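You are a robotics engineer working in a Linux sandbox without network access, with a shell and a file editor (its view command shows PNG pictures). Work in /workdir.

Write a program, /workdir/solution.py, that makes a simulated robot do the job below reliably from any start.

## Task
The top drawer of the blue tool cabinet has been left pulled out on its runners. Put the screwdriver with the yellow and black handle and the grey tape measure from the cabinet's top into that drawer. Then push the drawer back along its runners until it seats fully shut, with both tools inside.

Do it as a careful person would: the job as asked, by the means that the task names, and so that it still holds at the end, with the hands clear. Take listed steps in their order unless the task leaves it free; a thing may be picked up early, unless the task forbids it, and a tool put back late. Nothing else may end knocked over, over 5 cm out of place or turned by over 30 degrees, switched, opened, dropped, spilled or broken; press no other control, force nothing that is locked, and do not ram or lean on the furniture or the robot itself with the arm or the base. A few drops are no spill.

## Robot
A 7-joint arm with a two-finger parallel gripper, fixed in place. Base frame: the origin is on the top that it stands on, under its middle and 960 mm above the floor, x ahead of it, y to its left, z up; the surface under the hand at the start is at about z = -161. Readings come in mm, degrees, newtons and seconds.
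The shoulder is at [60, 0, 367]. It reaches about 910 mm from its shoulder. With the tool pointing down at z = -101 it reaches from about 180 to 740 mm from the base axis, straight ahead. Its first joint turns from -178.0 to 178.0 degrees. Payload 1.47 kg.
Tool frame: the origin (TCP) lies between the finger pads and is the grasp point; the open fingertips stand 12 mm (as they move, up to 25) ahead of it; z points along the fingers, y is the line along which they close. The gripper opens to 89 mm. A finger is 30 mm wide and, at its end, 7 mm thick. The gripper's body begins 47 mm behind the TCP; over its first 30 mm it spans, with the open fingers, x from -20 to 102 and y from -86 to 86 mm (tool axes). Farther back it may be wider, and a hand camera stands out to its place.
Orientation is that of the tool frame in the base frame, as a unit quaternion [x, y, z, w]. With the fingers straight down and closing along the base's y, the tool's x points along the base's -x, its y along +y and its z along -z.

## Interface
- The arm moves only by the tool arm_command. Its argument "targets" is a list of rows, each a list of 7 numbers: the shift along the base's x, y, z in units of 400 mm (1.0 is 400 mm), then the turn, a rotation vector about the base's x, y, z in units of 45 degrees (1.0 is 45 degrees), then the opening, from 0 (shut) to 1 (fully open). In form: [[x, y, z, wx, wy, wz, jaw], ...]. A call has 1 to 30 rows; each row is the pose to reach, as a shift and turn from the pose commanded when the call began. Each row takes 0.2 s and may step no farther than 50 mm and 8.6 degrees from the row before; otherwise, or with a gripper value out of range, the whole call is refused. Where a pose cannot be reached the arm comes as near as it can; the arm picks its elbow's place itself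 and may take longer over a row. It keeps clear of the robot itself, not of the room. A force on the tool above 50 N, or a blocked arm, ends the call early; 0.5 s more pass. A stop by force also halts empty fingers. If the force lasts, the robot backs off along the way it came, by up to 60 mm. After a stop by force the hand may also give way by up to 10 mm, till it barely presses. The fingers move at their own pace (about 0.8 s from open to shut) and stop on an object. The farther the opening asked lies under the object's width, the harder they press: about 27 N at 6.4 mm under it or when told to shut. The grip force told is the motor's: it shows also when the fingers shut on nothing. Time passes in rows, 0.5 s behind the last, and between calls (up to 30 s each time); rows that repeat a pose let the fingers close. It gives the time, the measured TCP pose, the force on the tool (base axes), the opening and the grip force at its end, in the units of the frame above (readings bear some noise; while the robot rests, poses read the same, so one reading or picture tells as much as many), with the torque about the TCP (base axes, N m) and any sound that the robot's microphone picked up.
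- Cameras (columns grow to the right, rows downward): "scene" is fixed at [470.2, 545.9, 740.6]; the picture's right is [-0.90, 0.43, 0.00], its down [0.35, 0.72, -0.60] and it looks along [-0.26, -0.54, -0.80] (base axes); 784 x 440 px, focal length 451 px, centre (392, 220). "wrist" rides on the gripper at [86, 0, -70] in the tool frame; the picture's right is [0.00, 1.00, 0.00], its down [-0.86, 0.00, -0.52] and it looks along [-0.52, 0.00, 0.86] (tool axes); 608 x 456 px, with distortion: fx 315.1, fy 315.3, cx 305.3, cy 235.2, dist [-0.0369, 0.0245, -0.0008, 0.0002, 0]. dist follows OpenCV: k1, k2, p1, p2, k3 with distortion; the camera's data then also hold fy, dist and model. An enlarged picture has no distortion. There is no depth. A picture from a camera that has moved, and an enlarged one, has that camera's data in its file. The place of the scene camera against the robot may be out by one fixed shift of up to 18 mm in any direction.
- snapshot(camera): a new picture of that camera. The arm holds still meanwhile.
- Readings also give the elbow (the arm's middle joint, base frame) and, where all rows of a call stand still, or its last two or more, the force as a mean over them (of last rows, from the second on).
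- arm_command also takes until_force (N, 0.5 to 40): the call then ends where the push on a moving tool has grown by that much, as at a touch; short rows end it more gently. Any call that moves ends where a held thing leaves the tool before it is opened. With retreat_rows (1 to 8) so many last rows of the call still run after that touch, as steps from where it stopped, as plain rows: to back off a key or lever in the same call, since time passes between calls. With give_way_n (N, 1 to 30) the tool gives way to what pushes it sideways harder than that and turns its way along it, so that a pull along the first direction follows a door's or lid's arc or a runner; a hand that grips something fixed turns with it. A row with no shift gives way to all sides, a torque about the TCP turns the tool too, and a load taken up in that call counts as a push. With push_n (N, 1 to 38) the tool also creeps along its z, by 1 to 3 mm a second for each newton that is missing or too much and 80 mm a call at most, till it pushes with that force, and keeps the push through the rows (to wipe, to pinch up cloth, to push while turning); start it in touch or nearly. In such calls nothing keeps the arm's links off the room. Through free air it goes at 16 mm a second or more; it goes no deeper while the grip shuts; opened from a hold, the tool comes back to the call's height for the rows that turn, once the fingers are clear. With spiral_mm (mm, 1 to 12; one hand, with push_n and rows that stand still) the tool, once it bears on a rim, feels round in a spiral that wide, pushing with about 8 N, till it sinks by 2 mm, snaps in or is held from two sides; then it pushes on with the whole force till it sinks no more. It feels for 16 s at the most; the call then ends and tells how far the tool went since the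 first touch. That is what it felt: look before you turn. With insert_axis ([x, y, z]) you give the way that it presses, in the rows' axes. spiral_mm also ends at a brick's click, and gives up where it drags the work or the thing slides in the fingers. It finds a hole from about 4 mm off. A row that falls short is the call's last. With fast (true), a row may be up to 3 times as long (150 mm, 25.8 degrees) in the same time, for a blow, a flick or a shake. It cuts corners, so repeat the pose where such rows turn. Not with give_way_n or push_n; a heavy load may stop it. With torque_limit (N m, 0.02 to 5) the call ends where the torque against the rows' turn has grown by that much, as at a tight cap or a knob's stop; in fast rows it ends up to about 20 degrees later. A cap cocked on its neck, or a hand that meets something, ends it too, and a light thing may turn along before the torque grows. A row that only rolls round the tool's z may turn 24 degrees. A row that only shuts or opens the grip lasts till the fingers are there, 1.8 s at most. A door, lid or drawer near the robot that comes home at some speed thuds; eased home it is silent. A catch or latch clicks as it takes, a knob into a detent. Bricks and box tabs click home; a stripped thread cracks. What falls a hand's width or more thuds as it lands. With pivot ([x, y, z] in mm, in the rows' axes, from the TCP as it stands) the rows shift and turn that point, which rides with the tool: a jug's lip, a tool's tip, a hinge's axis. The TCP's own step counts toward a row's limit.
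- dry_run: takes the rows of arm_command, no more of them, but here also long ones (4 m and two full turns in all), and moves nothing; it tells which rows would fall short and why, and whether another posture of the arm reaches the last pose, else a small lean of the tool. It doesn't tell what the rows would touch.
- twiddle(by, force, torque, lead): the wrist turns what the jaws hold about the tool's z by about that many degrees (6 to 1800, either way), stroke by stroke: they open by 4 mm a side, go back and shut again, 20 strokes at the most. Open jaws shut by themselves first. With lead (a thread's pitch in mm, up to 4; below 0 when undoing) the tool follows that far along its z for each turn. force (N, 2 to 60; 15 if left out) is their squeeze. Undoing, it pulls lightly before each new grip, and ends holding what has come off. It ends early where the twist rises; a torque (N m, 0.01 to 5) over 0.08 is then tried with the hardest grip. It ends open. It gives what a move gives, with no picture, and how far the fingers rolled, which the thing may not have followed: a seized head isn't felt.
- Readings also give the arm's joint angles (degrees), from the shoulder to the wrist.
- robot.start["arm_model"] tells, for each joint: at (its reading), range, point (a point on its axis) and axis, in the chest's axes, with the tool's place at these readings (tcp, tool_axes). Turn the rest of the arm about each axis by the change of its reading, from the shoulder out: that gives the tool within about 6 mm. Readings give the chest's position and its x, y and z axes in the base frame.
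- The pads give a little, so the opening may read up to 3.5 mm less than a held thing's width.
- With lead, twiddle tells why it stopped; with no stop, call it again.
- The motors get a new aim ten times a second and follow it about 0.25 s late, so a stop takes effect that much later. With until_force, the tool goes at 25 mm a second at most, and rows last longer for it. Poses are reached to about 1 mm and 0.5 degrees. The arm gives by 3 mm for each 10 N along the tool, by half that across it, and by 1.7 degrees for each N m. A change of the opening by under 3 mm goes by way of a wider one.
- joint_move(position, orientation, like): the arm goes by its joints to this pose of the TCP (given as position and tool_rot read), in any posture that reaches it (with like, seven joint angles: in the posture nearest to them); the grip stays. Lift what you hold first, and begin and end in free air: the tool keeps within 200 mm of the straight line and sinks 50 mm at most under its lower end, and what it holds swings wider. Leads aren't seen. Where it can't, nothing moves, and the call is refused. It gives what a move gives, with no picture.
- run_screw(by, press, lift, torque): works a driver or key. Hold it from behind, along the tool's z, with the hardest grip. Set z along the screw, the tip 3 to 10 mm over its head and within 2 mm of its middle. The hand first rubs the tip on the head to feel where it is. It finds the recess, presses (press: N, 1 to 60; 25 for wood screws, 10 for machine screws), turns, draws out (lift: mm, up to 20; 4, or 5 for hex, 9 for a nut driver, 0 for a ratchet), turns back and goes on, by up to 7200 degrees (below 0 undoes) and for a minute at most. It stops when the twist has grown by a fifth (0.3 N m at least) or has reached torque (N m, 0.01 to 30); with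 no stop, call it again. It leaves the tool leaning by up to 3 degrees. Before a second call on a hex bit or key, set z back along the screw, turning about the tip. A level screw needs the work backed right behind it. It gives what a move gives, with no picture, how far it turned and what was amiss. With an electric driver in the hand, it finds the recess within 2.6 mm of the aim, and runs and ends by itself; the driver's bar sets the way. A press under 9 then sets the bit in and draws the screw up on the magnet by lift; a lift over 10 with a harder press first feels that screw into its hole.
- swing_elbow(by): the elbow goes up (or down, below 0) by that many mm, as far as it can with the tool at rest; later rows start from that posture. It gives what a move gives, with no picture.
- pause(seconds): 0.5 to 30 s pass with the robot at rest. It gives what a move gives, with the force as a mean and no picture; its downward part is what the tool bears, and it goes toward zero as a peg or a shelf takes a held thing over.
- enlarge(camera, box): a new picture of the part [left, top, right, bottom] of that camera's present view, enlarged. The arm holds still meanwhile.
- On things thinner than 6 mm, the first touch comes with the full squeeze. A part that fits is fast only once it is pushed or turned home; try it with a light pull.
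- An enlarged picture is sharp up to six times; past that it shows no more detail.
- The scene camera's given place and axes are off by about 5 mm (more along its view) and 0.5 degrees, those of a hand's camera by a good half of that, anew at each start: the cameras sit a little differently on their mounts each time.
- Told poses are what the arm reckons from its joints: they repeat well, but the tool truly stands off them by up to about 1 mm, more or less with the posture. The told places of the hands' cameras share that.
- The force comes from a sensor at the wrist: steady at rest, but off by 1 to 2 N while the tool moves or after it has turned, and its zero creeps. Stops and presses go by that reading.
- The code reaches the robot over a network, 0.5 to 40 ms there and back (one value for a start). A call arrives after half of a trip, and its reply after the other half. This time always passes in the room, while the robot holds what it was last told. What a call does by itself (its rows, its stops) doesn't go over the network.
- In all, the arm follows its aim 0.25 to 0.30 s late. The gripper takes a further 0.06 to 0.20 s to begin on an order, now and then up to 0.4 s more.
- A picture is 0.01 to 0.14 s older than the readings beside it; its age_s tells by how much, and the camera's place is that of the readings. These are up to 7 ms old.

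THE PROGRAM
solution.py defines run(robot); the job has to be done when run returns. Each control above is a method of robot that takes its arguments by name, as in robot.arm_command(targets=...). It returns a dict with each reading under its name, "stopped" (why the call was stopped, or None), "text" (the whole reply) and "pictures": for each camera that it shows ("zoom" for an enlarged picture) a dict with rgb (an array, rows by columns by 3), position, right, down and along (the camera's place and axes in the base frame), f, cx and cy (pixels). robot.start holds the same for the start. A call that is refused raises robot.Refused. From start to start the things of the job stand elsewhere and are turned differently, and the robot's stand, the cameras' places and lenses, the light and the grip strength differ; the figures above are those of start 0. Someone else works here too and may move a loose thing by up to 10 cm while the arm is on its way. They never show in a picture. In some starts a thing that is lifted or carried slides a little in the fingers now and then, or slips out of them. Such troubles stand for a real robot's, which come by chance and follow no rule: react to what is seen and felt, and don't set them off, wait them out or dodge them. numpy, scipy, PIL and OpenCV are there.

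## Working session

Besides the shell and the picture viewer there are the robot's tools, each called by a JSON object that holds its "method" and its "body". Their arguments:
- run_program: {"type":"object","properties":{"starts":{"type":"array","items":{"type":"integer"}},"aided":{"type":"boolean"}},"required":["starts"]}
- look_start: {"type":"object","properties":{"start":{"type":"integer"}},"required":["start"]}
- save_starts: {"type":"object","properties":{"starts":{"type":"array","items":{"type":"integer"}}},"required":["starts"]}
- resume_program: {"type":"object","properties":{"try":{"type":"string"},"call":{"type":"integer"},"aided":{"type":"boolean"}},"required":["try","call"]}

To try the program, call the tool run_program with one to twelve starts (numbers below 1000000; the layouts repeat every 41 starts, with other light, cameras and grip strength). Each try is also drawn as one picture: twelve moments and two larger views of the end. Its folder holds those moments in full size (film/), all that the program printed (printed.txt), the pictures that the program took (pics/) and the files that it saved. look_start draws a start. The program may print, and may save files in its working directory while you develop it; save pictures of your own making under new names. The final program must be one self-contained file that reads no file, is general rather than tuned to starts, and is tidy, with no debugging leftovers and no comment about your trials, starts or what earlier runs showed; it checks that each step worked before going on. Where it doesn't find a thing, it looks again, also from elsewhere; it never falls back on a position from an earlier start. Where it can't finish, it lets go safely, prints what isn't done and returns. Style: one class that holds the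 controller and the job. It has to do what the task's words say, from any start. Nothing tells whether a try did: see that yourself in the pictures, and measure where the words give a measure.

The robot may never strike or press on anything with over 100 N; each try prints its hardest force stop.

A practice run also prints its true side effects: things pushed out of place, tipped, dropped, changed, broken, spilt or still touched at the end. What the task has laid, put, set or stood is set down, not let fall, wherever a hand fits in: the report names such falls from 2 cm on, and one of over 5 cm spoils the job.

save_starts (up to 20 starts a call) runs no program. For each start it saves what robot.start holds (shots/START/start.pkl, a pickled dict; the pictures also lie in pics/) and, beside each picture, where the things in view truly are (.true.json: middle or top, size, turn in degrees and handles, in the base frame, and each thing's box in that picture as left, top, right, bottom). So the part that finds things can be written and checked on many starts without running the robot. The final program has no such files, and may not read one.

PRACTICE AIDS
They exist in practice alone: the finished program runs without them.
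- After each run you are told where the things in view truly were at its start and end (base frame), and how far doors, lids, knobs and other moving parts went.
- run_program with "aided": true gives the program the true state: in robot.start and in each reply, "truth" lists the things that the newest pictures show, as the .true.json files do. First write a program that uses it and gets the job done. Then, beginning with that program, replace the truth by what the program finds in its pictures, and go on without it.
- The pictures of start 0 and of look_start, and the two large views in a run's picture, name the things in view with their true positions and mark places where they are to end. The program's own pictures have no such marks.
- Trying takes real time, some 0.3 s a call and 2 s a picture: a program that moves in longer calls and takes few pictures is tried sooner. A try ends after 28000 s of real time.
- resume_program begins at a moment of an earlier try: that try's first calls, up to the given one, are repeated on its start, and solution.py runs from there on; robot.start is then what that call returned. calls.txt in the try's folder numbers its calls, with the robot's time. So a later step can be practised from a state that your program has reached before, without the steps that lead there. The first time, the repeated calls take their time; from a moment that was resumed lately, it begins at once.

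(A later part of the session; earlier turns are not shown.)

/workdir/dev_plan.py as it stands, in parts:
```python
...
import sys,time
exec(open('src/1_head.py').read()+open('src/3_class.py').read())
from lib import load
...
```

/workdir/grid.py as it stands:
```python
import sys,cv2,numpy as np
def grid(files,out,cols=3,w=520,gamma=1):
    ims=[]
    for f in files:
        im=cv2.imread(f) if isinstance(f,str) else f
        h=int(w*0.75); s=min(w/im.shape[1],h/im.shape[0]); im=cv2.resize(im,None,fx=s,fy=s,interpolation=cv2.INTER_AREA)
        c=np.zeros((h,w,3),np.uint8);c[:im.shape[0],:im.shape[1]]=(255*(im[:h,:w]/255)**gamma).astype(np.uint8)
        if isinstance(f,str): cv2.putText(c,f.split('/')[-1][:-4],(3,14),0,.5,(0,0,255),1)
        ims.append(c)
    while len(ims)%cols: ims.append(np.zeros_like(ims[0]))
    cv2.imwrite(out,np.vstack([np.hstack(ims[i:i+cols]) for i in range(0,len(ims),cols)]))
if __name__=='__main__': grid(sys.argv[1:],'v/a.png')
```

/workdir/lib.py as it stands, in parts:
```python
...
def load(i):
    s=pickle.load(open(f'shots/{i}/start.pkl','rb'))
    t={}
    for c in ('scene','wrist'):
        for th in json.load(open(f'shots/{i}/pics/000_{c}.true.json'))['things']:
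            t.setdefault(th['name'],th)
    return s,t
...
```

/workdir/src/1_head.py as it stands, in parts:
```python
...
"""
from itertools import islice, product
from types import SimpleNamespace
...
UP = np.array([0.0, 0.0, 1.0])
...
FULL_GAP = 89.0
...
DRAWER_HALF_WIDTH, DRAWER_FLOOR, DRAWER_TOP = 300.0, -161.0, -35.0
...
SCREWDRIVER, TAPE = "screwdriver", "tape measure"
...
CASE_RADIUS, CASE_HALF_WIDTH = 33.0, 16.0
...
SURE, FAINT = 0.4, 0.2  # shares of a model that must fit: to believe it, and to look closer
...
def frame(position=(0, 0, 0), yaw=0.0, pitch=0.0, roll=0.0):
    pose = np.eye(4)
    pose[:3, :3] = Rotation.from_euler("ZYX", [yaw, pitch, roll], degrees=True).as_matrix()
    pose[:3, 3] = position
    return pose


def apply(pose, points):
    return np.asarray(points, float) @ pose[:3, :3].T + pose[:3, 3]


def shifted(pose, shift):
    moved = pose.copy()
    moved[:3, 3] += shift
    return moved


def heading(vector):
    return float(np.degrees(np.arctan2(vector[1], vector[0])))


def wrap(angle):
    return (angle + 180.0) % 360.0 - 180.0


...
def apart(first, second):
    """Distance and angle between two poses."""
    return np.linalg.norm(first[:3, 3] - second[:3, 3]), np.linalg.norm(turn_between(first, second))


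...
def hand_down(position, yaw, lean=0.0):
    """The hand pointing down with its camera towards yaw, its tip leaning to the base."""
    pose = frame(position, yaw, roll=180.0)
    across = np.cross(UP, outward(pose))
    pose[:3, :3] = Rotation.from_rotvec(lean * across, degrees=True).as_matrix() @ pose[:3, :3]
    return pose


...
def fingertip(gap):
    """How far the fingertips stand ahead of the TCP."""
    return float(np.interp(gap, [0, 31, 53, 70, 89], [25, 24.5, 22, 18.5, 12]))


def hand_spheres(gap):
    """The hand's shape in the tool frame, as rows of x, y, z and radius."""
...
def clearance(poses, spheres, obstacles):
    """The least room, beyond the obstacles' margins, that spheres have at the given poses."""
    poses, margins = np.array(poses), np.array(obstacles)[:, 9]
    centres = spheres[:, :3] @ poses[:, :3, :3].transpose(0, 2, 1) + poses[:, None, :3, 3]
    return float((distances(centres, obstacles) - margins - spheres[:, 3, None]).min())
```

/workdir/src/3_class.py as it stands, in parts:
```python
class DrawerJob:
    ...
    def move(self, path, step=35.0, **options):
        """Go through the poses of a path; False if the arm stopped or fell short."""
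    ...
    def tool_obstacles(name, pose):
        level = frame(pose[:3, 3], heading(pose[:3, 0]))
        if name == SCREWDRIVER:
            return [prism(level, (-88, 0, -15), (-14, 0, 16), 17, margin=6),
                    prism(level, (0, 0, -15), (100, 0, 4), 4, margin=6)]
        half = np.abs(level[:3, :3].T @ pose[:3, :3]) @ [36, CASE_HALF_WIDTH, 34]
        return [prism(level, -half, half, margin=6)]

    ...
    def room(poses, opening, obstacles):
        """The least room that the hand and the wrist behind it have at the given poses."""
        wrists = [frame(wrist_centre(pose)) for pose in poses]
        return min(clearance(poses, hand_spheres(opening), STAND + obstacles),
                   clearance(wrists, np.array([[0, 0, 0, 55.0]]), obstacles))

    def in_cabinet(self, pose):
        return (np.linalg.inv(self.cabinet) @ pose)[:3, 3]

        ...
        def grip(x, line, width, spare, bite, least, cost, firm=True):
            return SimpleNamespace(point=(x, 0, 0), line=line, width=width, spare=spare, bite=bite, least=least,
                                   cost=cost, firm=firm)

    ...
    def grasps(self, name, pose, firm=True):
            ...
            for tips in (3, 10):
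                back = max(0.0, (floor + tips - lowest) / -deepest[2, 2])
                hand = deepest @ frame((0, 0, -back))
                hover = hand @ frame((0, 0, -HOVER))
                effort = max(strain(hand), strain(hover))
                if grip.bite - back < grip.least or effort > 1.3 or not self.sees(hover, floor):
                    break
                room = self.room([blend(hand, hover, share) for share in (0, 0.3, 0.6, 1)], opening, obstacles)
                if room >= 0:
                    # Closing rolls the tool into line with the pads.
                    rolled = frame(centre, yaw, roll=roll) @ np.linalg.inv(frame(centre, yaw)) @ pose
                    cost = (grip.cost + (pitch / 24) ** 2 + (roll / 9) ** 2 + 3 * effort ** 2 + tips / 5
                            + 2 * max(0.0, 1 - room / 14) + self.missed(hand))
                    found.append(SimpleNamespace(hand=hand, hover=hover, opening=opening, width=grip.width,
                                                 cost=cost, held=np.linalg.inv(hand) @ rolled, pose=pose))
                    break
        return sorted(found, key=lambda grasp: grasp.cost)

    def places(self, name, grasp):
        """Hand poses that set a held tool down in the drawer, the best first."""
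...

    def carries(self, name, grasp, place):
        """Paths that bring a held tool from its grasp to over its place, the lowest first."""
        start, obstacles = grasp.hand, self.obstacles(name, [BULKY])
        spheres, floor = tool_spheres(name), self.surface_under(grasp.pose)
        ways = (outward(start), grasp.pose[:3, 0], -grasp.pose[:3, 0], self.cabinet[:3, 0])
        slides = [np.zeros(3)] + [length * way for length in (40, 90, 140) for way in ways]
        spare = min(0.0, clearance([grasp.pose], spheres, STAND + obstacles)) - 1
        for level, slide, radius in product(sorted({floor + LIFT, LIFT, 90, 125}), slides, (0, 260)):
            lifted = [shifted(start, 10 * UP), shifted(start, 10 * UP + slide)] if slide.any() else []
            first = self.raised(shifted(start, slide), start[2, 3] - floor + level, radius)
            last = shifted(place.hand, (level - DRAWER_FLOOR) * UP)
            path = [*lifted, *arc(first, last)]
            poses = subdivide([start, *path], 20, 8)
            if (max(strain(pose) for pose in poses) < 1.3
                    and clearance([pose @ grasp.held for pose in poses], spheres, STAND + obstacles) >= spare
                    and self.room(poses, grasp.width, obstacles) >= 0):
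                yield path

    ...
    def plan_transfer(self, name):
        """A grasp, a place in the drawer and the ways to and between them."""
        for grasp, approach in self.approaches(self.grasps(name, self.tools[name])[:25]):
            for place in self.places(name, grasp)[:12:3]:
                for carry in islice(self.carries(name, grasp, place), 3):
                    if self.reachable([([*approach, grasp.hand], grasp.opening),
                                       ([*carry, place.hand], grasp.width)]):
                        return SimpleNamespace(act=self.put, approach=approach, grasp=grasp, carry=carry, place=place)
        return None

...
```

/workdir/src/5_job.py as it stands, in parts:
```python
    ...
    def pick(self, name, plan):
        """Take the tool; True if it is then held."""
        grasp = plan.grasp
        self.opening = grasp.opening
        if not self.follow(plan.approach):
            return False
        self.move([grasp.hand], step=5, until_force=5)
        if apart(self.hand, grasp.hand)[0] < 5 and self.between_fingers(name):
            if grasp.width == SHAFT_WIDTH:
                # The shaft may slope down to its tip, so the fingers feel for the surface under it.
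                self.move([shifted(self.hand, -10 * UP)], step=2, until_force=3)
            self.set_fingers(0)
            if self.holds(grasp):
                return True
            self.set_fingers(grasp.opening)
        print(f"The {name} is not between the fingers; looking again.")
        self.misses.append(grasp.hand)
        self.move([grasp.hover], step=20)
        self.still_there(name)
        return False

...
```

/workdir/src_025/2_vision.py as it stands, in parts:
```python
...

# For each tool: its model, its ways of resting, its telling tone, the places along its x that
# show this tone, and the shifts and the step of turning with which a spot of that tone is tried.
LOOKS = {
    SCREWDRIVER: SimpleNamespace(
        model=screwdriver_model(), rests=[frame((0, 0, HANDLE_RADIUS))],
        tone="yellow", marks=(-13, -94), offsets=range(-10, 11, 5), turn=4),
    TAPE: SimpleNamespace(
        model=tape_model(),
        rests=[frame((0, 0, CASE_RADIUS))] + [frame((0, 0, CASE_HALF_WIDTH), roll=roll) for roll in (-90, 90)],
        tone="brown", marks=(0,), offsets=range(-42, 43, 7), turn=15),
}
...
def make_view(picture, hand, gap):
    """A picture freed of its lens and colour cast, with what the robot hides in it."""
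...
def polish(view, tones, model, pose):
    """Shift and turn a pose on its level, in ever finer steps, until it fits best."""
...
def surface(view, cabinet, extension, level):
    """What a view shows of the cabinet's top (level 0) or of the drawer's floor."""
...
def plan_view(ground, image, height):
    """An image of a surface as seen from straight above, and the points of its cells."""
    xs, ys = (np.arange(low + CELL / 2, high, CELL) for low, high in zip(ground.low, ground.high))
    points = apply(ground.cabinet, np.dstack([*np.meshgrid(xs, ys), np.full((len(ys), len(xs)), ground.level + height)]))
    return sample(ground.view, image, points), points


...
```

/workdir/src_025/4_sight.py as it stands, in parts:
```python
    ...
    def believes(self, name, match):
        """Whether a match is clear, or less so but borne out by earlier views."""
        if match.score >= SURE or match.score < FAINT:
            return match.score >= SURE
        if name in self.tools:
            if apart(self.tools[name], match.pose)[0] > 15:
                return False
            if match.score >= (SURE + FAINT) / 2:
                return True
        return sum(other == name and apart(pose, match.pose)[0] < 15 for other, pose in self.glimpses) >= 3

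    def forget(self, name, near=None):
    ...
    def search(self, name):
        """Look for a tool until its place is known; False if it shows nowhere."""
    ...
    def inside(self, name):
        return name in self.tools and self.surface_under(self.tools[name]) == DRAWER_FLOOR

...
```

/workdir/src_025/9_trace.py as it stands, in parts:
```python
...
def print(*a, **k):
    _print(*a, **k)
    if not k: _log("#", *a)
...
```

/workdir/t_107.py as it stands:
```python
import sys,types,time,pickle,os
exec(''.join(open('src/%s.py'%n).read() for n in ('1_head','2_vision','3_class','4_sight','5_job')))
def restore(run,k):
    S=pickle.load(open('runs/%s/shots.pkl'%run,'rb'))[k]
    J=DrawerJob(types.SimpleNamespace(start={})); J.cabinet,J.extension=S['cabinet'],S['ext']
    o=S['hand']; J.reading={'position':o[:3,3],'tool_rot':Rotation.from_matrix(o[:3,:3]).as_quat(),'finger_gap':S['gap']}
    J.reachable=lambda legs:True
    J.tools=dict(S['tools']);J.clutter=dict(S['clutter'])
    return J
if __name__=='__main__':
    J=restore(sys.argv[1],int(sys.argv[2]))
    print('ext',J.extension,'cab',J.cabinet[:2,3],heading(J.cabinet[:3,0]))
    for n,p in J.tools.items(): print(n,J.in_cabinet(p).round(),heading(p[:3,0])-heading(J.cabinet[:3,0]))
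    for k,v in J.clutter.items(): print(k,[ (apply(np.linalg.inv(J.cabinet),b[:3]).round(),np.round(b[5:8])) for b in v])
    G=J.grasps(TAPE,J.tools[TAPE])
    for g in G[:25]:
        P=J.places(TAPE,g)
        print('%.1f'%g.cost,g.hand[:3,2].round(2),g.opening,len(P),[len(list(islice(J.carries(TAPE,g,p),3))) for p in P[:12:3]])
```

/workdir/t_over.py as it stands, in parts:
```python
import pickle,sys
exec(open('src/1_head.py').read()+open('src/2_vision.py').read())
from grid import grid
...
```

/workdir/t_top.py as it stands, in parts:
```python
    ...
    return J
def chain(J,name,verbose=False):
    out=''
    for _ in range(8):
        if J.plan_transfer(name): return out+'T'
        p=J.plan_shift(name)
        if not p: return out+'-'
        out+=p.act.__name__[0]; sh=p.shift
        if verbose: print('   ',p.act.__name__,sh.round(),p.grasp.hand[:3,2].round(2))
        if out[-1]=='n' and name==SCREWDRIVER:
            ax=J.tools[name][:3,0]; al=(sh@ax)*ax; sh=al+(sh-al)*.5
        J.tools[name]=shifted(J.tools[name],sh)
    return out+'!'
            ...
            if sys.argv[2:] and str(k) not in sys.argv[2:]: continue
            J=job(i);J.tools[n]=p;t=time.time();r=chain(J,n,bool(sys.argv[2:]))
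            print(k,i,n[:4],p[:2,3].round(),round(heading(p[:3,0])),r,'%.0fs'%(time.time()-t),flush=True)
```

```bash
cd /workdir; cat > t_tips.py <<'E'
from t_107 import *
import glob,re
rows=[]
for run in sorted(glob.glob('runs/02[2-9]_*')):
    if not os.path.exists(run+'/shots.pkl'): continue
    S=pickle.load(open(run+'/shots.pkl','rb')); L=open(run+'/trace.txt').read().split('\n')
    for i,l in enumerate(L):
        if 'between screw' in l:
            k=int(L[i-1].split()[-1]); h=S[k]['hand']
            m=re.search(r'arm 1 \S+ \[(.*?)\] F \[(.*?)\] gap (\S+)',L[i+1])
            if not m: continue
            p=np.array(m[1].split(','),float);F=np.array(m[2].split(','),float);gap=float(m[3])
            floor=DRAWER_FLOOR if h[2,3]<-35 else 0
            low=min(apply(h,(x,y*(gap/2+7),fingertip(gap)))[2] for x in (-15.5,15.5) for y in (-1,1))-floor
            rows.append((low,run[5:],floor,np.degrees(np.arcsin(h[2,0])),np.degrees(np.arcsin(h[2,1])),p[2]-h[2,3],F[2],gap,'STOP' if 'stopped' in L[i+1] else ''))
for r in sorted(rows): print('%5.1f %s %4d pitch %3.0f roll %3.0f dz %4.1f Fz %5.1f gap %4.1f %s'%r)
E
OMP_NUM_THREADS=1 python t_tips.py; grep -h -A1 "passed its limit" runs/029_start112/calls.txt | head; grep -n "limit" runs/029_start112/*.txt | cut -c1-400
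```

```text
  1.8 027_start11 -161 pitch  12 roll  -0 dz  0.2 Fz   0.1 gap 28.3 
  2.3 026_start9    0 pitch  12 roll   0 dz  0.3 Fz  -0.1 gap 33.2 
  2.4 024_start82    0 pitch  12 roll  -0 dz  0.1 Fz   0.3 gap 31.6 
  2.4 029_start112    0 pitch  -0 roll  -6 dz  2.8 Fz   0.9 gap 32.5 STOP
  2.4 025_start93    0 pitch -12 roll   0 dz  0.0 Fz  -0.2 gap 32.9 
  2.5 027_start13 -161 pitch  12 roll   6 dz  0.2 Fz   0.2 gap 29.7 
  2.5 029_start110    0 pitch  -0 roll   0 dz  0.0 Fz   0.2 gap 33.6 
  2.5 023_start70    0 pitch -12 roll   0 dz  0.1 Fz   0.1 gap  6.0 
  2.6 022_start59    0 pitch  -0 roll  -0 dz  0.2 Fz   0.3 gap 33.1 
  2.6 023_start68    0 pitch  12 roll  -0 dz  0.1 Fz   0.8 gap 33.7 
  2.6 025_start101 -161 pitch  12 roll  -6 dz  0.3 Fz   0.5 gap 29.7 
  2.7 026_start0    0 pitch -36 roll   0 dz  0.1 Fz   0.5 gap 27.1 
  2.7 024_start90    0 pitch -12 roll  -6 dz  0.2 Fz   0.4 gap 32.4 
  2.7 029_start106    0 pitch  -0 roll  -6 dz  3.3 Fz   7.6 gap 33.1 
  2.7 025_start91    0 pitch  12 roll   0 dz  0.0 Fz   0.4 gap 33.1 
  2.7 029_start106    0 pitch -12 roll  -0 dz  0.1 Fz   0.0 gap 33.1 
  2.7 022_start64    0 pitch  -0 roll   0 dz -0.1 Fz   0.0 gap 33.2 
  2.7 022_start67    0 pitch -12 roll  -0 dz  0.2 Fz   0.5 gap 32.8 
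  2.7 029_start114    0 pitch -12 roll   0 dz  0.2 Fz   0.3 gap 33.1 
  2.7 023_start72    0 pitch -12 roll   0 dz  0.3 Fz   0.5 gap 33.6 
  2.8 026_start4 -161 pitch   0 roll   6 dz  0.0 Fz   0.4 gap 33.1 
  2.8 023_start70    0 pitch -12 roll   0 dz  0.1 Fz   0.3 gap 33.5 
  2.8 029_start105    0 pitch   0 roll  -0 dz  0.2 Fz  -0.1 gap 33.1 
  2.8 025_start92    0 pitch   0 roll  -6 dz  2.5 Fz  10.0 gap 31.7 
  2.8 027_start21    0 pitch  -0 roll  -0 dz  0.0 Fz   0.6 gap 33.7 
  2.8 022_start66    0 pitch  -0 roll  -0 dz  0.2 Fz   0.5 gap 33.3 
  2.8 026_start8    0 pitch -12 roll  -6 dz  0.2 Fz   0.3 gap 32.4 
  2.8 027_start8 -161 pitch  12 roll  -0 dz  0.1 Fz   0.3 gap 30.0 
  2.8 023_start78    0 pitch  -0 roll  -0 dz  0.2 Fz   0.5 gap 33.1 
  2.9 026_start3 -161 pitch -24 roll  -6 dz  0.0 Fz   0.4 gap 28.0 
  2.9 027_start17    0 pitch  -0 roll  -0 dz  0.1 Fz   0.0 gap 31.9 
  2.9 024_start89    0 pitch  12 roll   0 dz  0.2 Fz   0.3 gap 33.9 
  2.9 022_start60    0 pitch  24 roll   6 dz -0.3 Fz  -0.2 gap 32.0 
  2.9 023_start71    0 pitch   0 roll  -6 dz  3.4 Fz   7.7 gap 32.4 
  2.9 023_start76 -161 pitch -24 roll  -0 dz  0.3 Fz  -0.1 gap 27.5 
  2.9 024_start83    0 pitch -12 roll  -0 dz  0.0 Fz   0.4 gap 32.4 
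  3.0 022_start61 -161 pitch  12 roll -12 dz  0.1 Fz  -0.3 gap 33.6 
  3.0 026_start9 -161 pitch -12 roll   6 dz  0.0 Fz   0.5 gap 34.0 
  3.0 026_start8    0 pitch   0 roll   0 dz  0.1 Fz   0.4 gap 29.6 
  3.0 026_start4    0 pitch -12 roll   0 dz -0.1 Fz  -0.2 gap 33.6 
  3.0 025_start101    0 pitch  24 roll   6 dz  0.0 Fz  -0.1 gap 32.4 
  3.0 024_start87    0 pitch -12 roll  -0 dz  0.0 Fz  -0.1 gap 32.7 
  3.0 022_start63    0 pitch  -0 roll  -0 dz  0.1 Fz  -0.1 gap 33.2 
  3.0 023_start76    0 pitch   0 roll   0 dz  0.1 Fz   0.6 gap 33.5 
  3.0 025_start95    0 pitch  -0 roll  -0 dz -0.1 Fz   0.5 gap 33.6 
  3.0 024_start86    0 pitch -12 roll   0 dz  0.2 Fz   0.2 gap 33.6 
  3.0 025_start97    0 pitch -24 roll  -0 dz  0.5 Fz   0.1 gap 32.0 
  3.0 027_start21 -161 pitch  24 roll   6 dz  0.1 Fz   1.1 gap 27.5 
  3.1 029_start109    0 pitch -12 roll   6 dz -0.1 Fz   0.4 gap 32.0 
  3.1 024_start87 -161 pitch -24 roll   6 dz  0.2 Fz  -0.1 gap 26.5 
  3.1 025_start101 -161 pitch  12 roll  -6 dz -0.4 Fz   0.7 gap 29.7 
  3.1 029_start108    0 pitch -12 roll   0 dz  0.0 Fz   0.3 gap 32.9 
  3.1 022_start57    0 pitch   0 roll  -0 dz  0.1 Fz   0.4 gap 33.2 
  3.1 029_start103    0 pitch   0 roll  -0 dz  0.2 Fz   0.1 gap 33.3 
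  3.2 022_start58    0 pitch -12 roll  -0 dz  0.2 Fz   0.3 gap 32.4 
  3.2 029_start103    0 pitch  -0 roll  -0 dz  0.1 Fz   0.3 gap 33.3 
  3.2 023_start79    0 pitch -12 roll  -0 dz  0.0 Fz   0.3 gap 33.6 
  3.2 025_start100    0 pitch   0 roll   0 dz  0.0 Fz   0.2 gap 33.3 
  3.2 022_start61 -161 pitch  12 roll -12 dz  0.2 Fz   0.1 gap 33.6 
  3.2 029_start104    0 pitch  -0 roll   0 dz  0.2 Fz   2.9 gap 33.1 
  3.2 025_start98    0 pitch   0 roll   0 dz  0.0 Fz   0.3 gap 33.5 
  3.2 025_start97    0 pitch -24 roll   0 dz -0.1 Fz  -0.3 gap 32.8 
  3.2 022_start65    0 pitch -12 roll  -0 dz -0.2 Fz   0.1 gap 33.6 
  3.2 025_start102    0 pitch  -0 roll   0 dz -0.1 Fz   0.0 gap 33.3 
  3.2 027_start11    0 pitch -12 roll   0 dz  0.1 Fz   0.1 gap 33.3 
  3.2 022_start65    0 pitch  -0 roll  -6 dz  1.0 Fz   2.7 gap 33.9 
  3.2 024_start84    0 pitch  -0 roll   0 dz  0.1 Fz   0.5 gap 33.1 
  3.2 023_start73    0 pitch -12 roll  -0 dz -0.5 Fz  -0.2 gap 33.1 
  3.2 026_start11    0 pitch -12 roll   0 dz  0.0 Fz   0.3 gap 33.3 
  3.3 024_start80    0 pitch -12 roll  -0 dz -0.1 Fz   0.2 gap 33.6 
  3.3 028_start8 -161 pitch   0 roll  -6 dz  0.3 Fz   0.3 gap 33.5 
  3.3 026_start0 -161 pitch -24 roll  -0 dz  0.6 Fz   1.3 gap 31.2 
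  3.3 023_start76 -161 pitch  12 roll   6 dz  0.6 Fz   2.5 gap  0.0 
  3.3 025_start96    0 pitch  -0 roll   0 dz  0.1 Fz   0.1 gap 32.7 
  3.3 025_start94    0 pitch   0 roll   0 dz  0.1 Fz   0.3 gap 33.7 
  3.3 024_start88    0 pitch  -0 roll   0 dz -0.2 Fz   0.3 gap 32.9 
  3.3 029_start111    0 pitch -24 roll  -0 dz  0.0 Fz   0.5 gap 32.4 
  3.4 024_start87    0 pitch -12 roll  -0 dz -0.1 Fz  -0.2 gap 32.7 
  3.4 026_start3    0 pitch   0 roll   6 dz  0.1 Fz   0.0 gap 34.0 
  3.4 025_start99    0 pitch -12 roll   0 dz  0.0 Fz   0.6 gap 33.1 
  3.4 023_start74    0 pitch  -0 roll   0 dz  0.0 Fz   0.5 gap 33.5 
  3.4 022_start61    0 pitch   0 roll  -0 dz  0.2 Fz   0.5 gap 33.3 
  3.4 029_start113    0 pitch -36 roll  -0 dz  0.1 Fz   0.6 gap 33.5 
  3.4 025_start92    0 pitch  -0 roll  -0 dz  0.3 Fz   0.7 gap 33.7 
  3.5 029_start110 -161 pitch   0 roll  -6 dz  0.1 Fz   0.3 gap 34.0 
  3.5 027_start8 -161 pitch  24 roll  -6 dz  0.1 Fz   0.2 gap 26.9 
  3.5 027_start13    0 pitch  -0 roll   0 dz  0.2 Fz   0.3 gap 32.7 
  3.5 025_start94    0 pitch   0 roll  -0 dz  0.1 Fz   0.4 gap 32.9 
  3.5 024_start89    0 pitch -12 roll   6 dz -0.3 Fz   0.5 gap 34.3 
  3.5 024_start81    0 pitch -12 roll  -0 dz  0.1 Fz   0.2 gap 33.6 
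  3.6 022_start56    0 pitch -24 roll   0 dz  0.1 Fz   0.2 gap 32.6 
  3.6 024_start69    0 pitch -12 roll   0 dz  0.0 Fz   0.4 gap 33.5 
  3.6 023_start77    0 pitch -12 roll  -0 dz  0.1 Fz   0.1 gap 31.2 
  3.6 027_start8    0 pitch -12 roll  -6 dz  0.0 Fz   0.3 gap 32.4 
  3.6 026_start9 -161 pitch -12 roll   6 dz  0.1 Fz   0.0 gap 34.0 
  3.6 027_start17 -161 pitch  12 roll   6 dz  0.0 Fz   0.7 gap 27.9 
  3.6 024_start89 -161 pitch  -0 roll   0 dz  0.4 Fz   0.0 gap 33.5 
  3.7 029_start106 -161 pitch   0 roll   6 dz  0.0 Fz   0.0 gap 32.4 
  3.7 026_start11 -161 pitch -24 roll  -6 dz -0.3 Fz   0.6 gap 28.1 
  3.7 024_start85    0 pitch   0 roll   0 dz -0.1 Fz   0.4 gap 32.8 
  3.8 022_start61 -161 pitch  -0 roll   0 dz  0.2 Fz   0.0 gap 33.6 
  3.8 023_start75    0 pitch -24 roll   6 dz  0.0 Fz   0.0 gap 26.9 
  3.8 029_start107    0 pitch   0 roll  -0 dz  0.1 Fz   0.5 gap 33.1 
  4.1 022_start62    0 pitch  -0 roll   0 dz  0.1 Fz   0.5 gap 33.6 
  4.1 023_start76 -161 pitch -12 roll  -6 dz -0.2 Fz   0.3 gap  6.0 
  9.1 023_start76 -161 pitch  -0 roll   0 dz  1.5 Fz   3.0 gap  0.0 
runs/029_start112/trace.txt:74:   . arm 1 65.4 [426.6, -119.4, 31.9] F [-1.2, 0.2, 0.9] gap 32.5 [4, 29, -17, 140, 56, 17, -35] stopped in row 1: the force on the tool passed its limit at 
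```

```bash
cd /workdir; cat > t_tips2.py <<'E'
from t_107 import *
import glob,re
for run in sorted(glob.glob('runs/02[2-9]_*')):
    if not os.path.exists(run+'/shots.pkl'): continue
    S=pickle.load(open(run+'/shots.pkl','rb')); L=open(run+'/trace.txt').read().split('\n')
    for i,l in enumerate(L):
        if 'between screw' in l:
            k=int(L[i-1].split()[-1]); s=S[k]; h=s['hand']
            m=re.search(r'arm 1 \S+ \[(.*?)\] F \[(.*?)\] gap (\S+)',L[i+1])
            if not m or abs(h[2,1])<0.05: continue
            p=np.array(m[1].split(','),float);F=np.array(m[2].split(','),float);gap=float(m[3])
            sd=s['tools'][SCREWDRIVER]
            level=DRAWER_FLOOR if h[2,3]<-35 else 0.
            g=surface(make_view(s['pic'],h,s['gap']),s['cabinet'],s['ext'],level)
            mm=polish(g.view,g.tones,LOOKS[SCREWDRIVER].model,sd) if g else None
            tx=apply(np.linalg.inv(sd),h[:3,3]+10*h[:3,2])[0]
            off=apply(np.linalg.inv(h)@mm.pose,(tx,0,0)) if mm else None
            print(run[5:],'pitch %3.0f roll %3.0f dz %4.1f'%(np.degrees(np.arcsin(h[2,0])),np.degrees(np.arcsin(h[2,1])),p[2]-h[2,3]),'F',F,'gap',gap,'x %.0f'%tx,'off',off.round(1),'cab',(np.linalg.inv(s['cabinet'])@h)[:3,3].round(), (p-h[:3,3]).round(1))
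E
OMP_NUM_THREADS=1 python t_tips2.py; grep -n "" runs/029_start112/calls.txt | sed -n 40,75p | cut -c1-200
```

```text
022_start60 pitch  24 roll   6 dz -0.3 F [ 0.   0.1 -0.2] gap 32.0 x -37 off [ 4.1 -1.5 21.7] cab [-188.  -45.   34.] [-0.7 -0.8 -0.3]
022_start61 pitch  12 roll -12 dz  0.2 F [0.1 0.1 0.1] gap 33.6 x -87 off [-3.2  6.3 17.8] cab [ 129. -103. -127.] [0.  0.  0.2]
022_start61 pitch  12 roll -12 dz  0.1 F [-0.2 -0.4 -0.3] gap 33.6 x -57 off [-3.9  4.5 17.7] cab [ 131. -108. -127.] [ 0.2 -0.3  0.1]
022_start65 pitch  -0 roll  -6 dz  1.0 F [-0.6  1.4  2.7] gap 33.9 x -42 off [-2.  -0.2 14.5] cab [-35. -10.  30.] [0.1 0.6 1. ]
023_start71 pitch   0 roll  -6 dz  3.4 F [0.3 2.4 7.7] gap 32.4 x -42 off [-2.4  1.4 14. ] cab [ -35. -235.   30.] [2.4 1.3 3.4]
023_start75 pitch -24 roll   6 dz  0.0 F [ 0.4 -0.1  0. ] gap 26.9 x -12 off [ 0.4  1.4 20.9] cab [-149.  -38.   34.] [-0.1  0.1  0. ]
023_start76 pitch  12 roll   6 dz  0.6 F [-0.1  0.   2.5] gap 0.0 x 81 off [ 3.4 -2.8 17. ] cab [  88.  -60. -129.] [-0.1  0.2  0.6]
023_start76 pitch -12 roll  -6 dz -0.2 F [0.2 0.6 0.3] gap 6.0 x 42 off [-1.3  1.5 17.7] cab [  63.  -90. -128.] [ 0.2  0.1 -0.2]
024_start87 pitch -24 roll   6 dz  0.2 F [ 0.2  0.4 -0.1] gap 26.5 x -10 off [ 9.9  1.6 15.9] cab [  74.  -70. -127.] [0.1 0.2 0.2]
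024_start89 pitch -12 roll   6 dz -0.3 F [0.  0.4 0.5] gap 34.3 x -56 off [ 3.8  8.  17.6] cab [-144.  -30.   33.] [-0.2 -0.1 -0.3]
024_start90 pitch -12 roll  -6 dz  0.2 F [0.8 0.4 0.4] gap 32.4 x -44 off [-2.   0.9 17.3] cab [-130.   69.   32.] [0.1 0.1 0.2]
025_start101 pitch  24 roll   6 dz  0.0 F [-0.3 -0.1 -0.1] gap 32.4 x -38 off [-2.8  3.  19.2] cab [-190.  -47.   34.] [-0.3 -0.1  0. ]
025_start101 pitch  12 roll  -6 dz  0.3 F [0.5 0.5 0.5] gap 29.7 x -40 off [-2.4  0.1 16.3] cab [ 114. -189. -129.] [0.2 0.2 0.3]
025_start101 pitch  12 roll  -6 dz -0.4 F [ 0.1 -0.2  0.7] gap 29.7 x -40 off [-1.2  0.2 17.2] cab [ 117. -189. -129.] [-0.3  0.1 -0.4]
025_start92 pitch   0 roll  -6 dz  2.5 F [-1.3  1.8 10. ] gap 31.7 x -42 off [-2.9 -0.8 14.3] cab [ -38. -142.   30.] [-0.2  0.1  2.5]
026_start11 pitch -24 roll  -6 dz -0.3 F [-0.5  0.4  0.6] gap 28.1 x -11 off [ 8.1 -0.1 17.2] cab [  56.  -69. -127.] [-0.4 -0.2 -0.3]
026_start3 pitch   0 roll   6 dz  0.1 F [ 0.2 -0.1  0. ] gap 34.0 x -42 off [-2.1  1.5 14.7] cab [-191.  -43.   30.] [-0.1  0.   0.1]
026_start3 pitch -24 roll  -6 dz  0.0 F [-0.6  0.1  0.4] gap 28.0 x -11 off [ 9.   0.  15.9] cab [  34.  -60. -127.] [-0.4  0.5  0. ]
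026_start4 pitch   0 roll   6 dz  0.0 F [-0.1 -0.2  0.4] gap 33.1 x -29 off [ 1.  -0.4 13.8] cab [ 124. -170. -132.] [-0.3  0.4  0. ]
026_start8 pitch -12 roll  -6 dz  0.2 F [-0.2  0.1  0.3] gap 32.4 x -44 off [ 3.  -0.8 16.5] cab [-123.   69.   32.] [0.  0.2 0.2]
026_start9 pitch -12 roll   6 dz  0.1 F [0.1 0.  0. ] gap 34.0 x -41 off [ 1.   1.7 17.7] cab [  58. -124. -128.] [-0.1  0.1  0.1]
026_start9 pitch -12 roll   6 dz  0.0 F [-0.4  0.3  0.5] gap 34.0 x -40 off [ 3.9 -1.3 16.3] cab [  50. -104. -129.] [-0.1  0.2  0. ]
027_start13 pitch  12 roll   6 dz  0.2 F [-0.4  0.4  0.2] gap 29.7 x -40 off [ 1.5  6.4 17.8] cab [  79. -191. -129.] [-0.1 -0.2  0.2]
027_start17 pitch  12 roll   6 dz  0.0 F [0.  0.6 0.7] gap 27.9 x -14 off [ -5.9 -10.1  15.5] cab [ 104. -107. -128.] [ 0.1 -0.4  0. ]
027_start21 pitch  24 roll   6 dz  0.1 F [-0.7 -0.4  1.1] gap 27.5 x -11 off [-6.5 -1.9 17. ] cab [ 135. -165. -127.] [ 0.4 -0.4  0.1]
027_start8 pitch -12 roll  -6 dz  0.0 F [-0.1  0.3  0.3] gap 32.4 x -43 off [ 3.8 -0.6 17.2] cab [-123.   69.   33.] [-0.1 -0.1  0. ]
027_start8 pitch  24 roll  -6 dz  0.1 F [ 0.2 -0.2  0.2] gap 26.9 x -11 off [-3.   0.8 19.1] cab [ 143. -161. -127.] [ 0.2 -0.2  0.1]
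028_start8 pitch   0 roll  -6 dz  0.3 F [-0.3  0.   0.3] gap 33.5 x -41 off [ 1.5  0.3 14.4] cab [ 117. -117. -131.] [-0.2  0.1  0.3]
029_start106 pitch  -0 roll  -6 dz  3.3 F [-0.3 -1.7  7.6] gap 33.1 x -43 off [ 0.   0.5 13.8] cab [-28.  -5.  29.] [ 0.8 -0.1  3.3]
029_start106 pitch   0 roll   6 dz  0.0 F [ 0.1 -0.3  0. ] gap 32.4 x -42 off [ 0.5 -0.4 14.8] cab [  97. -143. -131.] [-0.2 -0.2  0. ]
029_start109 pitch -12 roll   6 dz -0.1 F [ 0.2 -0.1  0.4] gap 32.0 x -41 off [ 2.4  1.1 17. ] cab [-130.   10.   32.] [-0.1 -0.1 -0.1]
029_start110 pitch   0 roll  -6 dz  0.1 F [-0.3  0.   0.3] gap 34.0 x -69 off [-3.7  0.7 14.6] cab [  95.  115. -131.] [-0.2 -0.1  0.1]
029_start112 pitch  -0 roll  -6 dz  2.8 F [-1.2  0.2  0.9] gap 32.5 x -43 off [-3.6  0.4 13.7] cab [ -32. -236.   29.] [-0.1  0.   2.8]
40:40 43.5 s arm_command
41:41 44.8 s arm_command
42:42 44.9 s snapshot
43:43 47.0 s dry_run
44:44 47.6 s dry_run
45:45 49.0 s arm_command
46:46 49.0 s snapshot
47:47 50.3 s dry_run
48:48 51.7 s arm_command
49:49 52.9 s arm_command
50:50 52.9 s snapshot
51:51 55.3 s dry_run
52:52 55.8 s dry_run
53:53 57.2 s arm_command
54:54 57.2 s snapshot
55:55 58.8 s dry_run
56:56 59.5 s dry_run
57:57 60.6 s arm_command
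58:58 64.2 s arm_command
59:59 64.2 s snapshot
60:60 65.4 s arm_command
61:61 67.0 s arm_command
62:62 68.8 s arm_command
63:63 73.7 s arm_command
64:64 77.5 s arm_command
65:65 79.9 s arm_command
66:66 81.0 s arm_command
67:67 83.6 s arm_command
68:68 85.6 s arm_command
69:69 85.6 s snapshot
70:70 86.8 s dry_run
71:71 89.7 s arm_command
72:72 91.0 s arm_command
73:73 91.1 s snapshot
74:74 92.8 s dry_run
75:75 93.6 s dry_run
```

```bash
cd /workdir; OMP_NUM_THREADS=1 python t_over.py 029_start112:2 029_start112:3 029_start112:5 029_start112:14
```

```text
029_start112:2 screwdriver 0.42 [395. -99.  16.]
029_start112:2 tape measure 0.67 [ 258. -156.   33.]
029_start112:3 screwdriver 0.23 [390. -95.  16.]
029_start112:5 screwdriver 0.16 [391. -96.  16.]
029_start112:5 tape measure 0.13 [ 253. -158.   33.]
029_start112:14 screwdriver 0.27 [388. -94.  16.]
```

View /workdir/v/a.png

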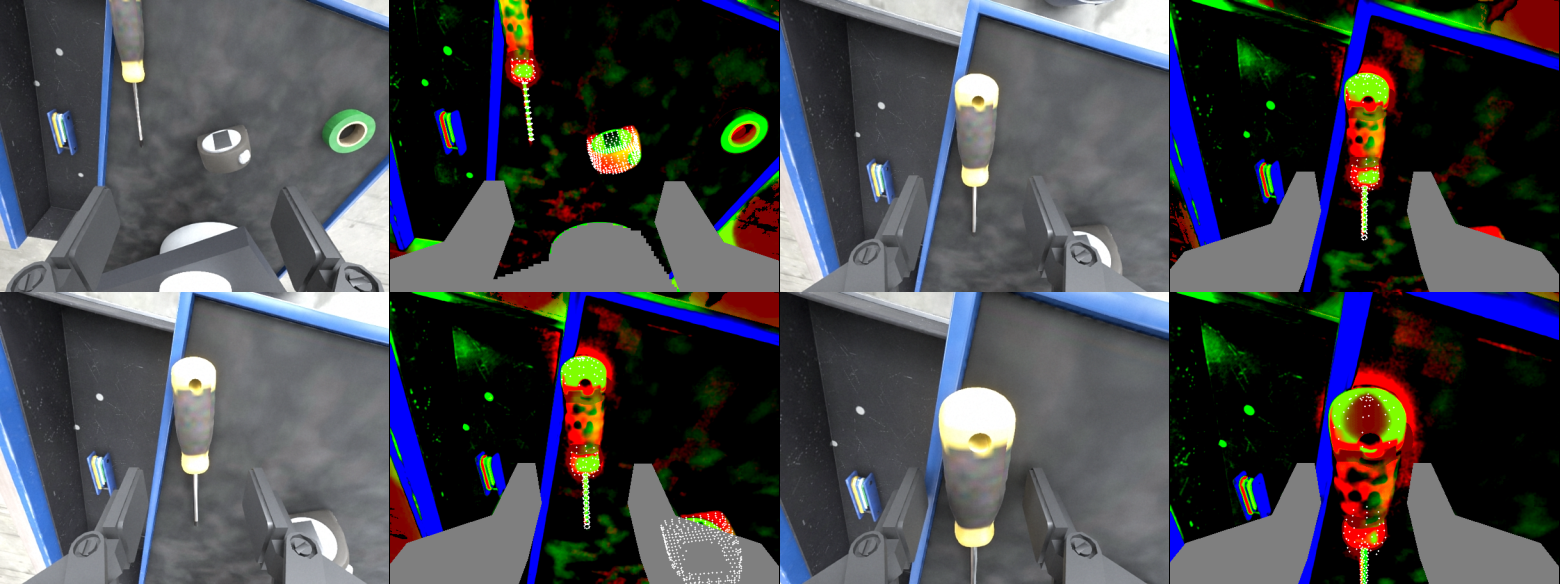

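```bash
cd /workdir; cp -r src src_029; python - <<'E'
import re
def sub(f,a,b):
    s=open(f).read(); assert s.count(a)==1,(f,a,s.count(a)); open(f,'w').write(s.replace(a,b))
sub('src/2_vision.py','''# For each tool: its model, its ways of resting, its telling tone, the places along its x that
# show this tone, and the shifts and the step of turning with which a spot of that tone is tried.''',
'''# For each tool: its model, its ways of resting, its telling tone, the places along its x that
# show this tone, the shifts and the step of turning with which a spot of that tone is tried,
# and the share of the model that must fit to confirm it at a known place.''')
sub('src/2_vision.py','offsets=range(-10, 11, 5), turn=4),','offsets=range(-10, 11, 5), turn=4, confirming=0.1),')
sub('src/2_vision.py','offsets=range(-42, 43, 7), turn=15),','offsets=range(-42, 43, 7), turn=15, confirming=0.3),')
sub('src/2_vision.py','''    points = apply(ground.cabinet, np.dstack([*np.meshgrid(xs, ys), np.full((len(ys), len(xs)), ground.level + height)]))
''','''    levels = np.full((len(ys), len(xs)), ground.level + height)
    points = apply(ground.cabinet, np.dstack([*np.meshgrid(xs, ys), levels]))
''')
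sub('src/4_sight.py','''        if match.score >= SURE or match.score < FAINT:
            return match.score >= SURE
        if name in self.tools:
            if apart(self.tools[name], match.pose)[0] > 15:
                return False
            if match.score >= (SURE + FAINT) / 2:
                return True
        return sum(other == name and apart(pose, match.pose)[0] < 15 for other, pose in self.glimpses) >= 3
''','''        if match.score >= SURE:
            return True
        if name in self.tools:
            if apart(self.tools[name], match.pose)[0] > 15:
                return False
            if match.score >= LOOKS[name].confirming:
                return True
        earlier = sum(other == name and apart(pose, match.pose)[0] < 15 for other, pose in self.glimpses)
        return match.score >= FAINT and earlier >= 3
''')
sub('src/3_class.py','''                if room >= 0:
                    # Closing rolls''','''                closing = np.linspace(opening, grip.width, 3)[1:]
                if room >= 0 and all(self.room([hand], gap, obstacles) >= 0 for gap in closing):
                    # Closing rolls''')
sub('src/3_class.py','''    def carries(self, name, grasp, place):''','''    def leaving_room(self, grasp, places):
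        """Those of the screwdriver's places beside which the tape measure fits even when it lies on its side."""
        lying, hand = LOOKS[TAPE].rests[1], frame((0, 0, CASE_HALF_WIDTH + 6), roll=180)
        spots = self.places(TAPE, SimpleNamespace(pose=lying, hand=hand, held=np.linalg.inv(hand) @ lying, width=72))
        spheres = np.vstack([hand_spheres(FULL_GAP), (0, 0, 6, CASE_RADIUS + 6)])
        for place in places:
            obstacles = self.tool_obstacles(SCREWDRIVER, place.hand @ grasp.held)
            if any(clearance([spot.hand], spheres, obstacles) > 12 for spot in spots):
                yield place

    def carries(self, name, grasp, place):''')
sub('src/3_class.py','''            for place in self.places(name, grasp)[:12:3]:
''','''            places = self.places(name, grasp)
            sparing = self.leaving_room(grasp, places) if name == SCREWDRIVER and not self.inside(TAPE) else []
            for place in chain(islice(sparing, 0, 9, 3), places[:12:3]):
''')
sub('src/1_head.py','from itertools import islice, product','from itertools import chain, islice, product')
sub('src/5_job.py','''        grasp = plan.grasp
        self.move([grasp.hand, shifted(grasp.hand, plan.shift)], step=10, until_force=8)
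''','''        grasp = plan.grasp
        eased = shifted(grasp.hand, 2 * UP)
        self.move([eased], step=5)
        self.move([shifted(eased, plan.shift)], step=10, until_force=8)
''')
E
sed -i 's/def chain(J/def chain_(J/; s/r=chain(J/r=chain_(J/' t_top.py; grep -n "chain" t_*.py | head
cat > t_room2.py <<'E'
from t_107 import *
import glob
for run in sorted(glob.glob('runs/02[2-9]_*')):
    run=run[5:]
    if not os.path.exists('runs/%s/shots.pkl'%run): continue
    S=pickle.load(open('runs/%s/shots.pkl'%run,'rb'))
    L=open('runs/%s/trace.txt'%run).read().split('\n')
    k=[int(L[i-1].split()[-1]) for i,l in enumerate(L) if 'between screw' in l]
    if not k: continue
    J=restore(run,k[0]); J.reading['position']=J.reading['position']+[0,0,70]
    t=time.time(); plan=J.plan_transfer(SCREWDRIVER); t=time.time()-t
    if not plan: print(run,'NO PLAN'); continue
    sd=J.tools[SCREWDRIVER]=plan.place.hand@plan.grasp.held
    pose=J.cabinet@frame((-200,-150*np.sign(J.in_cabinet(np.eye(4))[1]),16),0,roll=90)
    hand=hand_down(pose[:3,3]+[0,0,5],heading(pose[:3,0]))
    g=SimpleNamespace(pose=pose,hand=hand,held=np.linalg.inv(hand)@pose,width=70)
    P=J.places(TAPE,g); h=plan.grasp.hand
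    print(run,J.in_cabinet(np.eye(4)).round()[:2],J.in_cabinet(sd).round()[:2],round(wrap(heading(sd[:3,0])-heading(J.cabinet[:3,0]))),'cost %.1f %.1f'%(plan.grasp.cost,plan.place.cost),'z %.0f'%h[2,3],len(P),'%.1f'%P[0].cost if P else '','%.1fs'%t,flush=True)
E
OMP_NUM_THREADS=1 python t_room2.py
```

```text
t_top.py:1:# offline: tools moved by up to 10 cm on the top: is there a chain of plans
t_top.py:16:def chain_(J,name,verbose=False):
t_top.py:50:            J=job(i);J.tools[n]=p;t=time.time();r=chain_(J,n,bool(sys.argv[2:]))
022_start56 [-297.  151.] [ 88. -60.] 103 cost 2.5 0.9 z 32 43 2.9 1.7s
022_start57 [-152. -203.] [ 117. -160.] 70 cost 1.4 1.2 z 28 60 3.0 1.8s
022_start58 [-349.  198.] [ 88. -60.] 110 cost 1.5 1.4 z 30 49 2.9 1.9s
022_start59 [-203.  148.] [  86. -120.] 114 cost 1.4 0.9 z 28 25 3.5 1.9s
022_start60 [-300.  152.] [ 102. -160.] 90 cost 2.9 1.4 z 34 47 3.1 1.7s
022_start61 [-151.  194.] [ 117. -160.] 70 cost 1.5 1.9 z 28 10 3.8 1.7s
022_start62 [-348.  198.] [ 118. -160.] -70 cost 1.4 1.0 z 28 41 3.0 1.6s
022_start63 [-249. -201.] [ 88. 120.] -110 cost 1.4 1.0 z 28 60 3.1 1.6s
022_start64 [-253.  200.] [ 87. -60.] 110 cost 1.4 1.1 z 28 49 3.3 1.6s
022_start65 [-348.  195.] [ 103. -160.] -90 cost 1.5 1.0 z 30 43 3.0 1.7s
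022_start66 [-148.  193.] [ 86. -60.] 110 cost 1.4 1.2 z 28 8 3.4 1.8s
022_start67 [-202.  148.] [ 87. -60.] 110 cost 1.5 1.7 z 30 30 3.2 1.7s
023_start68 [-344.  197.] [ 103. -160.] -90 cost 1.8 0.9 z 30 45 3.0 1.8s
023_start69 NO PLAN
023_start70 NO PLAN
023_start71 [-250.  150.] [  88. -100.] 104 cost 2.6 0.9 z 32 45 2.9 1.6s
023_start72 [-350.  101.] [ 88. -60.] 110 cost 1.8 1.0 z 30 53 2.9 1.5s
023_start73 [-350.   -3.] [ 103. -160.] -90 cost 1.6 1.1 z 30 56 2.9 1.6s
023_start74 [-348.  194.] [ 118. -140.] -70 cost 1.4 1.1 z 28 45 3.0 1.6s
023_start75 [-250.  150.] [ 103. -160.] -90 cost 1.5 0.9 z 30 43 3.0 1.5s
023_start76 [-347.  199.] [ 118. -160.] 70 cost 1.4 1.0 z 28 57 3.6 1.6s
023_start77 [-351.  193.] [ 103. -120.] -70 cost 2.8 0.9 z 30 45 3.0 1.5s
023_start78 [-354.  198.] [ 118. -160.] -70 cost 1.4 0.7 z 28 40 3.0 1.7s
023_start79 [-305.   48.] [ 88. -60.] 110 cost 2.3 1.0 z 30 53 2.9 1.6s
024_start69 NO PLAN
024_start80 [-351.  102.] [ 103. -160.] -90 cost 1.5 1.1 z 30 47 3.1 2.0s
024_start81 [-351.  198.] [ 73. -40.] 110 cost 2.0 1.8 z 30 54 2.9 2.0s
024_start82 [-351.  195.] [104. 160.] -110 cost 2.0 1.0 z 30 65 2.8 1.9s
024_start83 NO PLAN
024_start84 [-346.  202.] [ 88. -60.] 110 cost 1.4 1.1 z 28 49 2.9 2.0s
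024_start85 [-352.  196.] [ 88. -60.] 110 cost 2.1 1.0 z 30 49 2.9 1.8s
024_start86 [-248.  198.] [ 103. -160.] -90 cost 1.5 1.2 z 30 44 3.0 1.9s
024_start87 [-247.  101.] [ 103. -160.] -90 cost 1.5 0.9 z 30 47 3.0 2.0s
024_start88 [-251.   98.] [  88. -120.] 110 cost 1.4 0.9 z 28 46 3.0 2.0s
024_start89 [-301.  152.] [ 103. -160.] 62 cost 4.1 1.2 z 34 53 3.1 1.7s
024_start90 [-252. -203.] [ 102. -160.] -90 cost 2.1 1.2 z 32 47 3.0 1.8s
025_start100 [-202.  149.] [  89. -120.] 113 cost 1.4 0.6 z 28 27 2.9 2.0s
025_start101 [-300.  153.] [ 103. -160.] 90 cost 2.9 1.4 z 34 47 3.1 1.8s
025_start102 [-152.  200.] [ 117. -160.] 70 cost 1.4 1.6 z 28 10 3.9 2.0s
025_start91 [-297.  153.] [ 102. -160.] -90 cost 1.8 1.1 z 30 45 5.2 2.1s
025_start92 [-150.  196.] [  88. -100.] 110 cost 1.4 0.9 z 28 10 4.7 1.9s
025_start93 [-302.   96.] [ 88. -60.] 110 cost 1.5 1.0 z 30 53 2.9 1.9s
025_start94 [-149. -201.] [ 117. -140.] -70 cost 1.4 1.1 z 28 48 3.1 2.1s
025_start95 [-349.  201.] [ 118. -160.] 70 cost 1.4 1.0 z 28 57 3.1 2.2s
025_start96 [-251. -200.] [ 88. -60.] 110 cost 1.4 0.9 z 28 52 2.9 1.9s
025_start97 [-291.  147.] [ 88. -60.] 105 cost 2.2 1.1 z 32 45 3.0 1.7s
025_start98 [-152. -201.] [ 117. -160.] 70 cost 1.4 1.3 z 28 57 3.1 1.7s
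025_start99 [-350.  201.] [ 89. -60.] 110 cost 1.5 1.3 z 30 49 2.8 1.7s
026_start0 [-350.  201.] [102. 160.] -110 cost 2.0 1.2 z 30 65 3.0 1.6s
026_start11 [-300.   99.] [ 88. -60.] 110 cost 1.5 1.0 z 30 53 2.9 1.7s
026_start3 [-347.  201.] [ 88. -60.] 110 cost 2.1 1.0 z 30 49 2.8 1.7s
026_start4 [-247.  201.] [ 104. -160.] -90 cost 1.5 1.2 z 30 46 2.9 1.8s
026_start8 [-250. -200.] [ 102. -160.] -90 cost 2.1 1.1 z 32 47 4.4 1.7s
026_start9 [-298.  148.] [ 104. -160.] -90 cost 1.9 0.9 z 30 47 3.4 1.8s
027_start11 [-300.   99.] [ 88. -60.] 110 cost 1.5 1.0 z 30 53 2.9 1.7s
027_start13 [-351.  202.] [ 117. -160.] 70 cost 1.4 1.0 z 28 55 3.1 1.8s
027_start17 [-347.  197.] [ 89. -60.] 110 cost 1.5 1.3 z 30 49 2.8 1.8s
027_start21 [-351.  197.] [ 118. -160.] -70 cost 1.4 1.0 z 28 43 3.0 1.7s
027_start8 [-250. -201.] [ 102. -160.] -90 cost 2.1 1.1 z 32 49 4.4 1.7s
028_start8 NO PLAN
029_start103 [-349.  197.] [ 118. -160.] -70 cost 1.4 1.1 z 28 45 4.6 1.8s
029_start104 [-247. -196.] [ 87. 100.] -110 cost 1.4 1.1 z 28 58 3.1 1.8s
029_start105 [-252.  193.] [ 88. -60.] 110 cost 1.4 0.9 z 28 49 3.1 1.8s
029_start106 [-346.  199.] [ 103. -160.] -90 cost 1.5 1.0 z 30 43 3.1 1.7s
029_start107 [-147.  200.] [ 86. -60.] 110 cost 1.4 1.2 z 28 8 3.5 1.8s
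029_start108 [-198.  143.] [ 88. -60.] 110 cost 1.5 1.6 z 30 26 3.1 1.8s
029_start109 [-350.  196.] [ 103. -160.] -90 cost 2.2 1.0 z 32 43 3.0 1.6s
029_start110 NO PLAN
029_start111 [-197.  148.] [ 73. -40.] 110 cost 2.2 1.7 z 32 30 3.0 1.7s
029_start112 [-250.  150.] [  88. -140.] 110 cost 2.6 1.4 z 32 42 3.0 1.8s
029_start113 [-353.   98.] [ 73. -20.] 110 cost 4.4 1.6 z 32 65 2.9 1.7s
029_start114 [-347.   -3.] [ 88. -60.] 110 cost 1.7 1.3 z 30 50 2.9 1.7s
```

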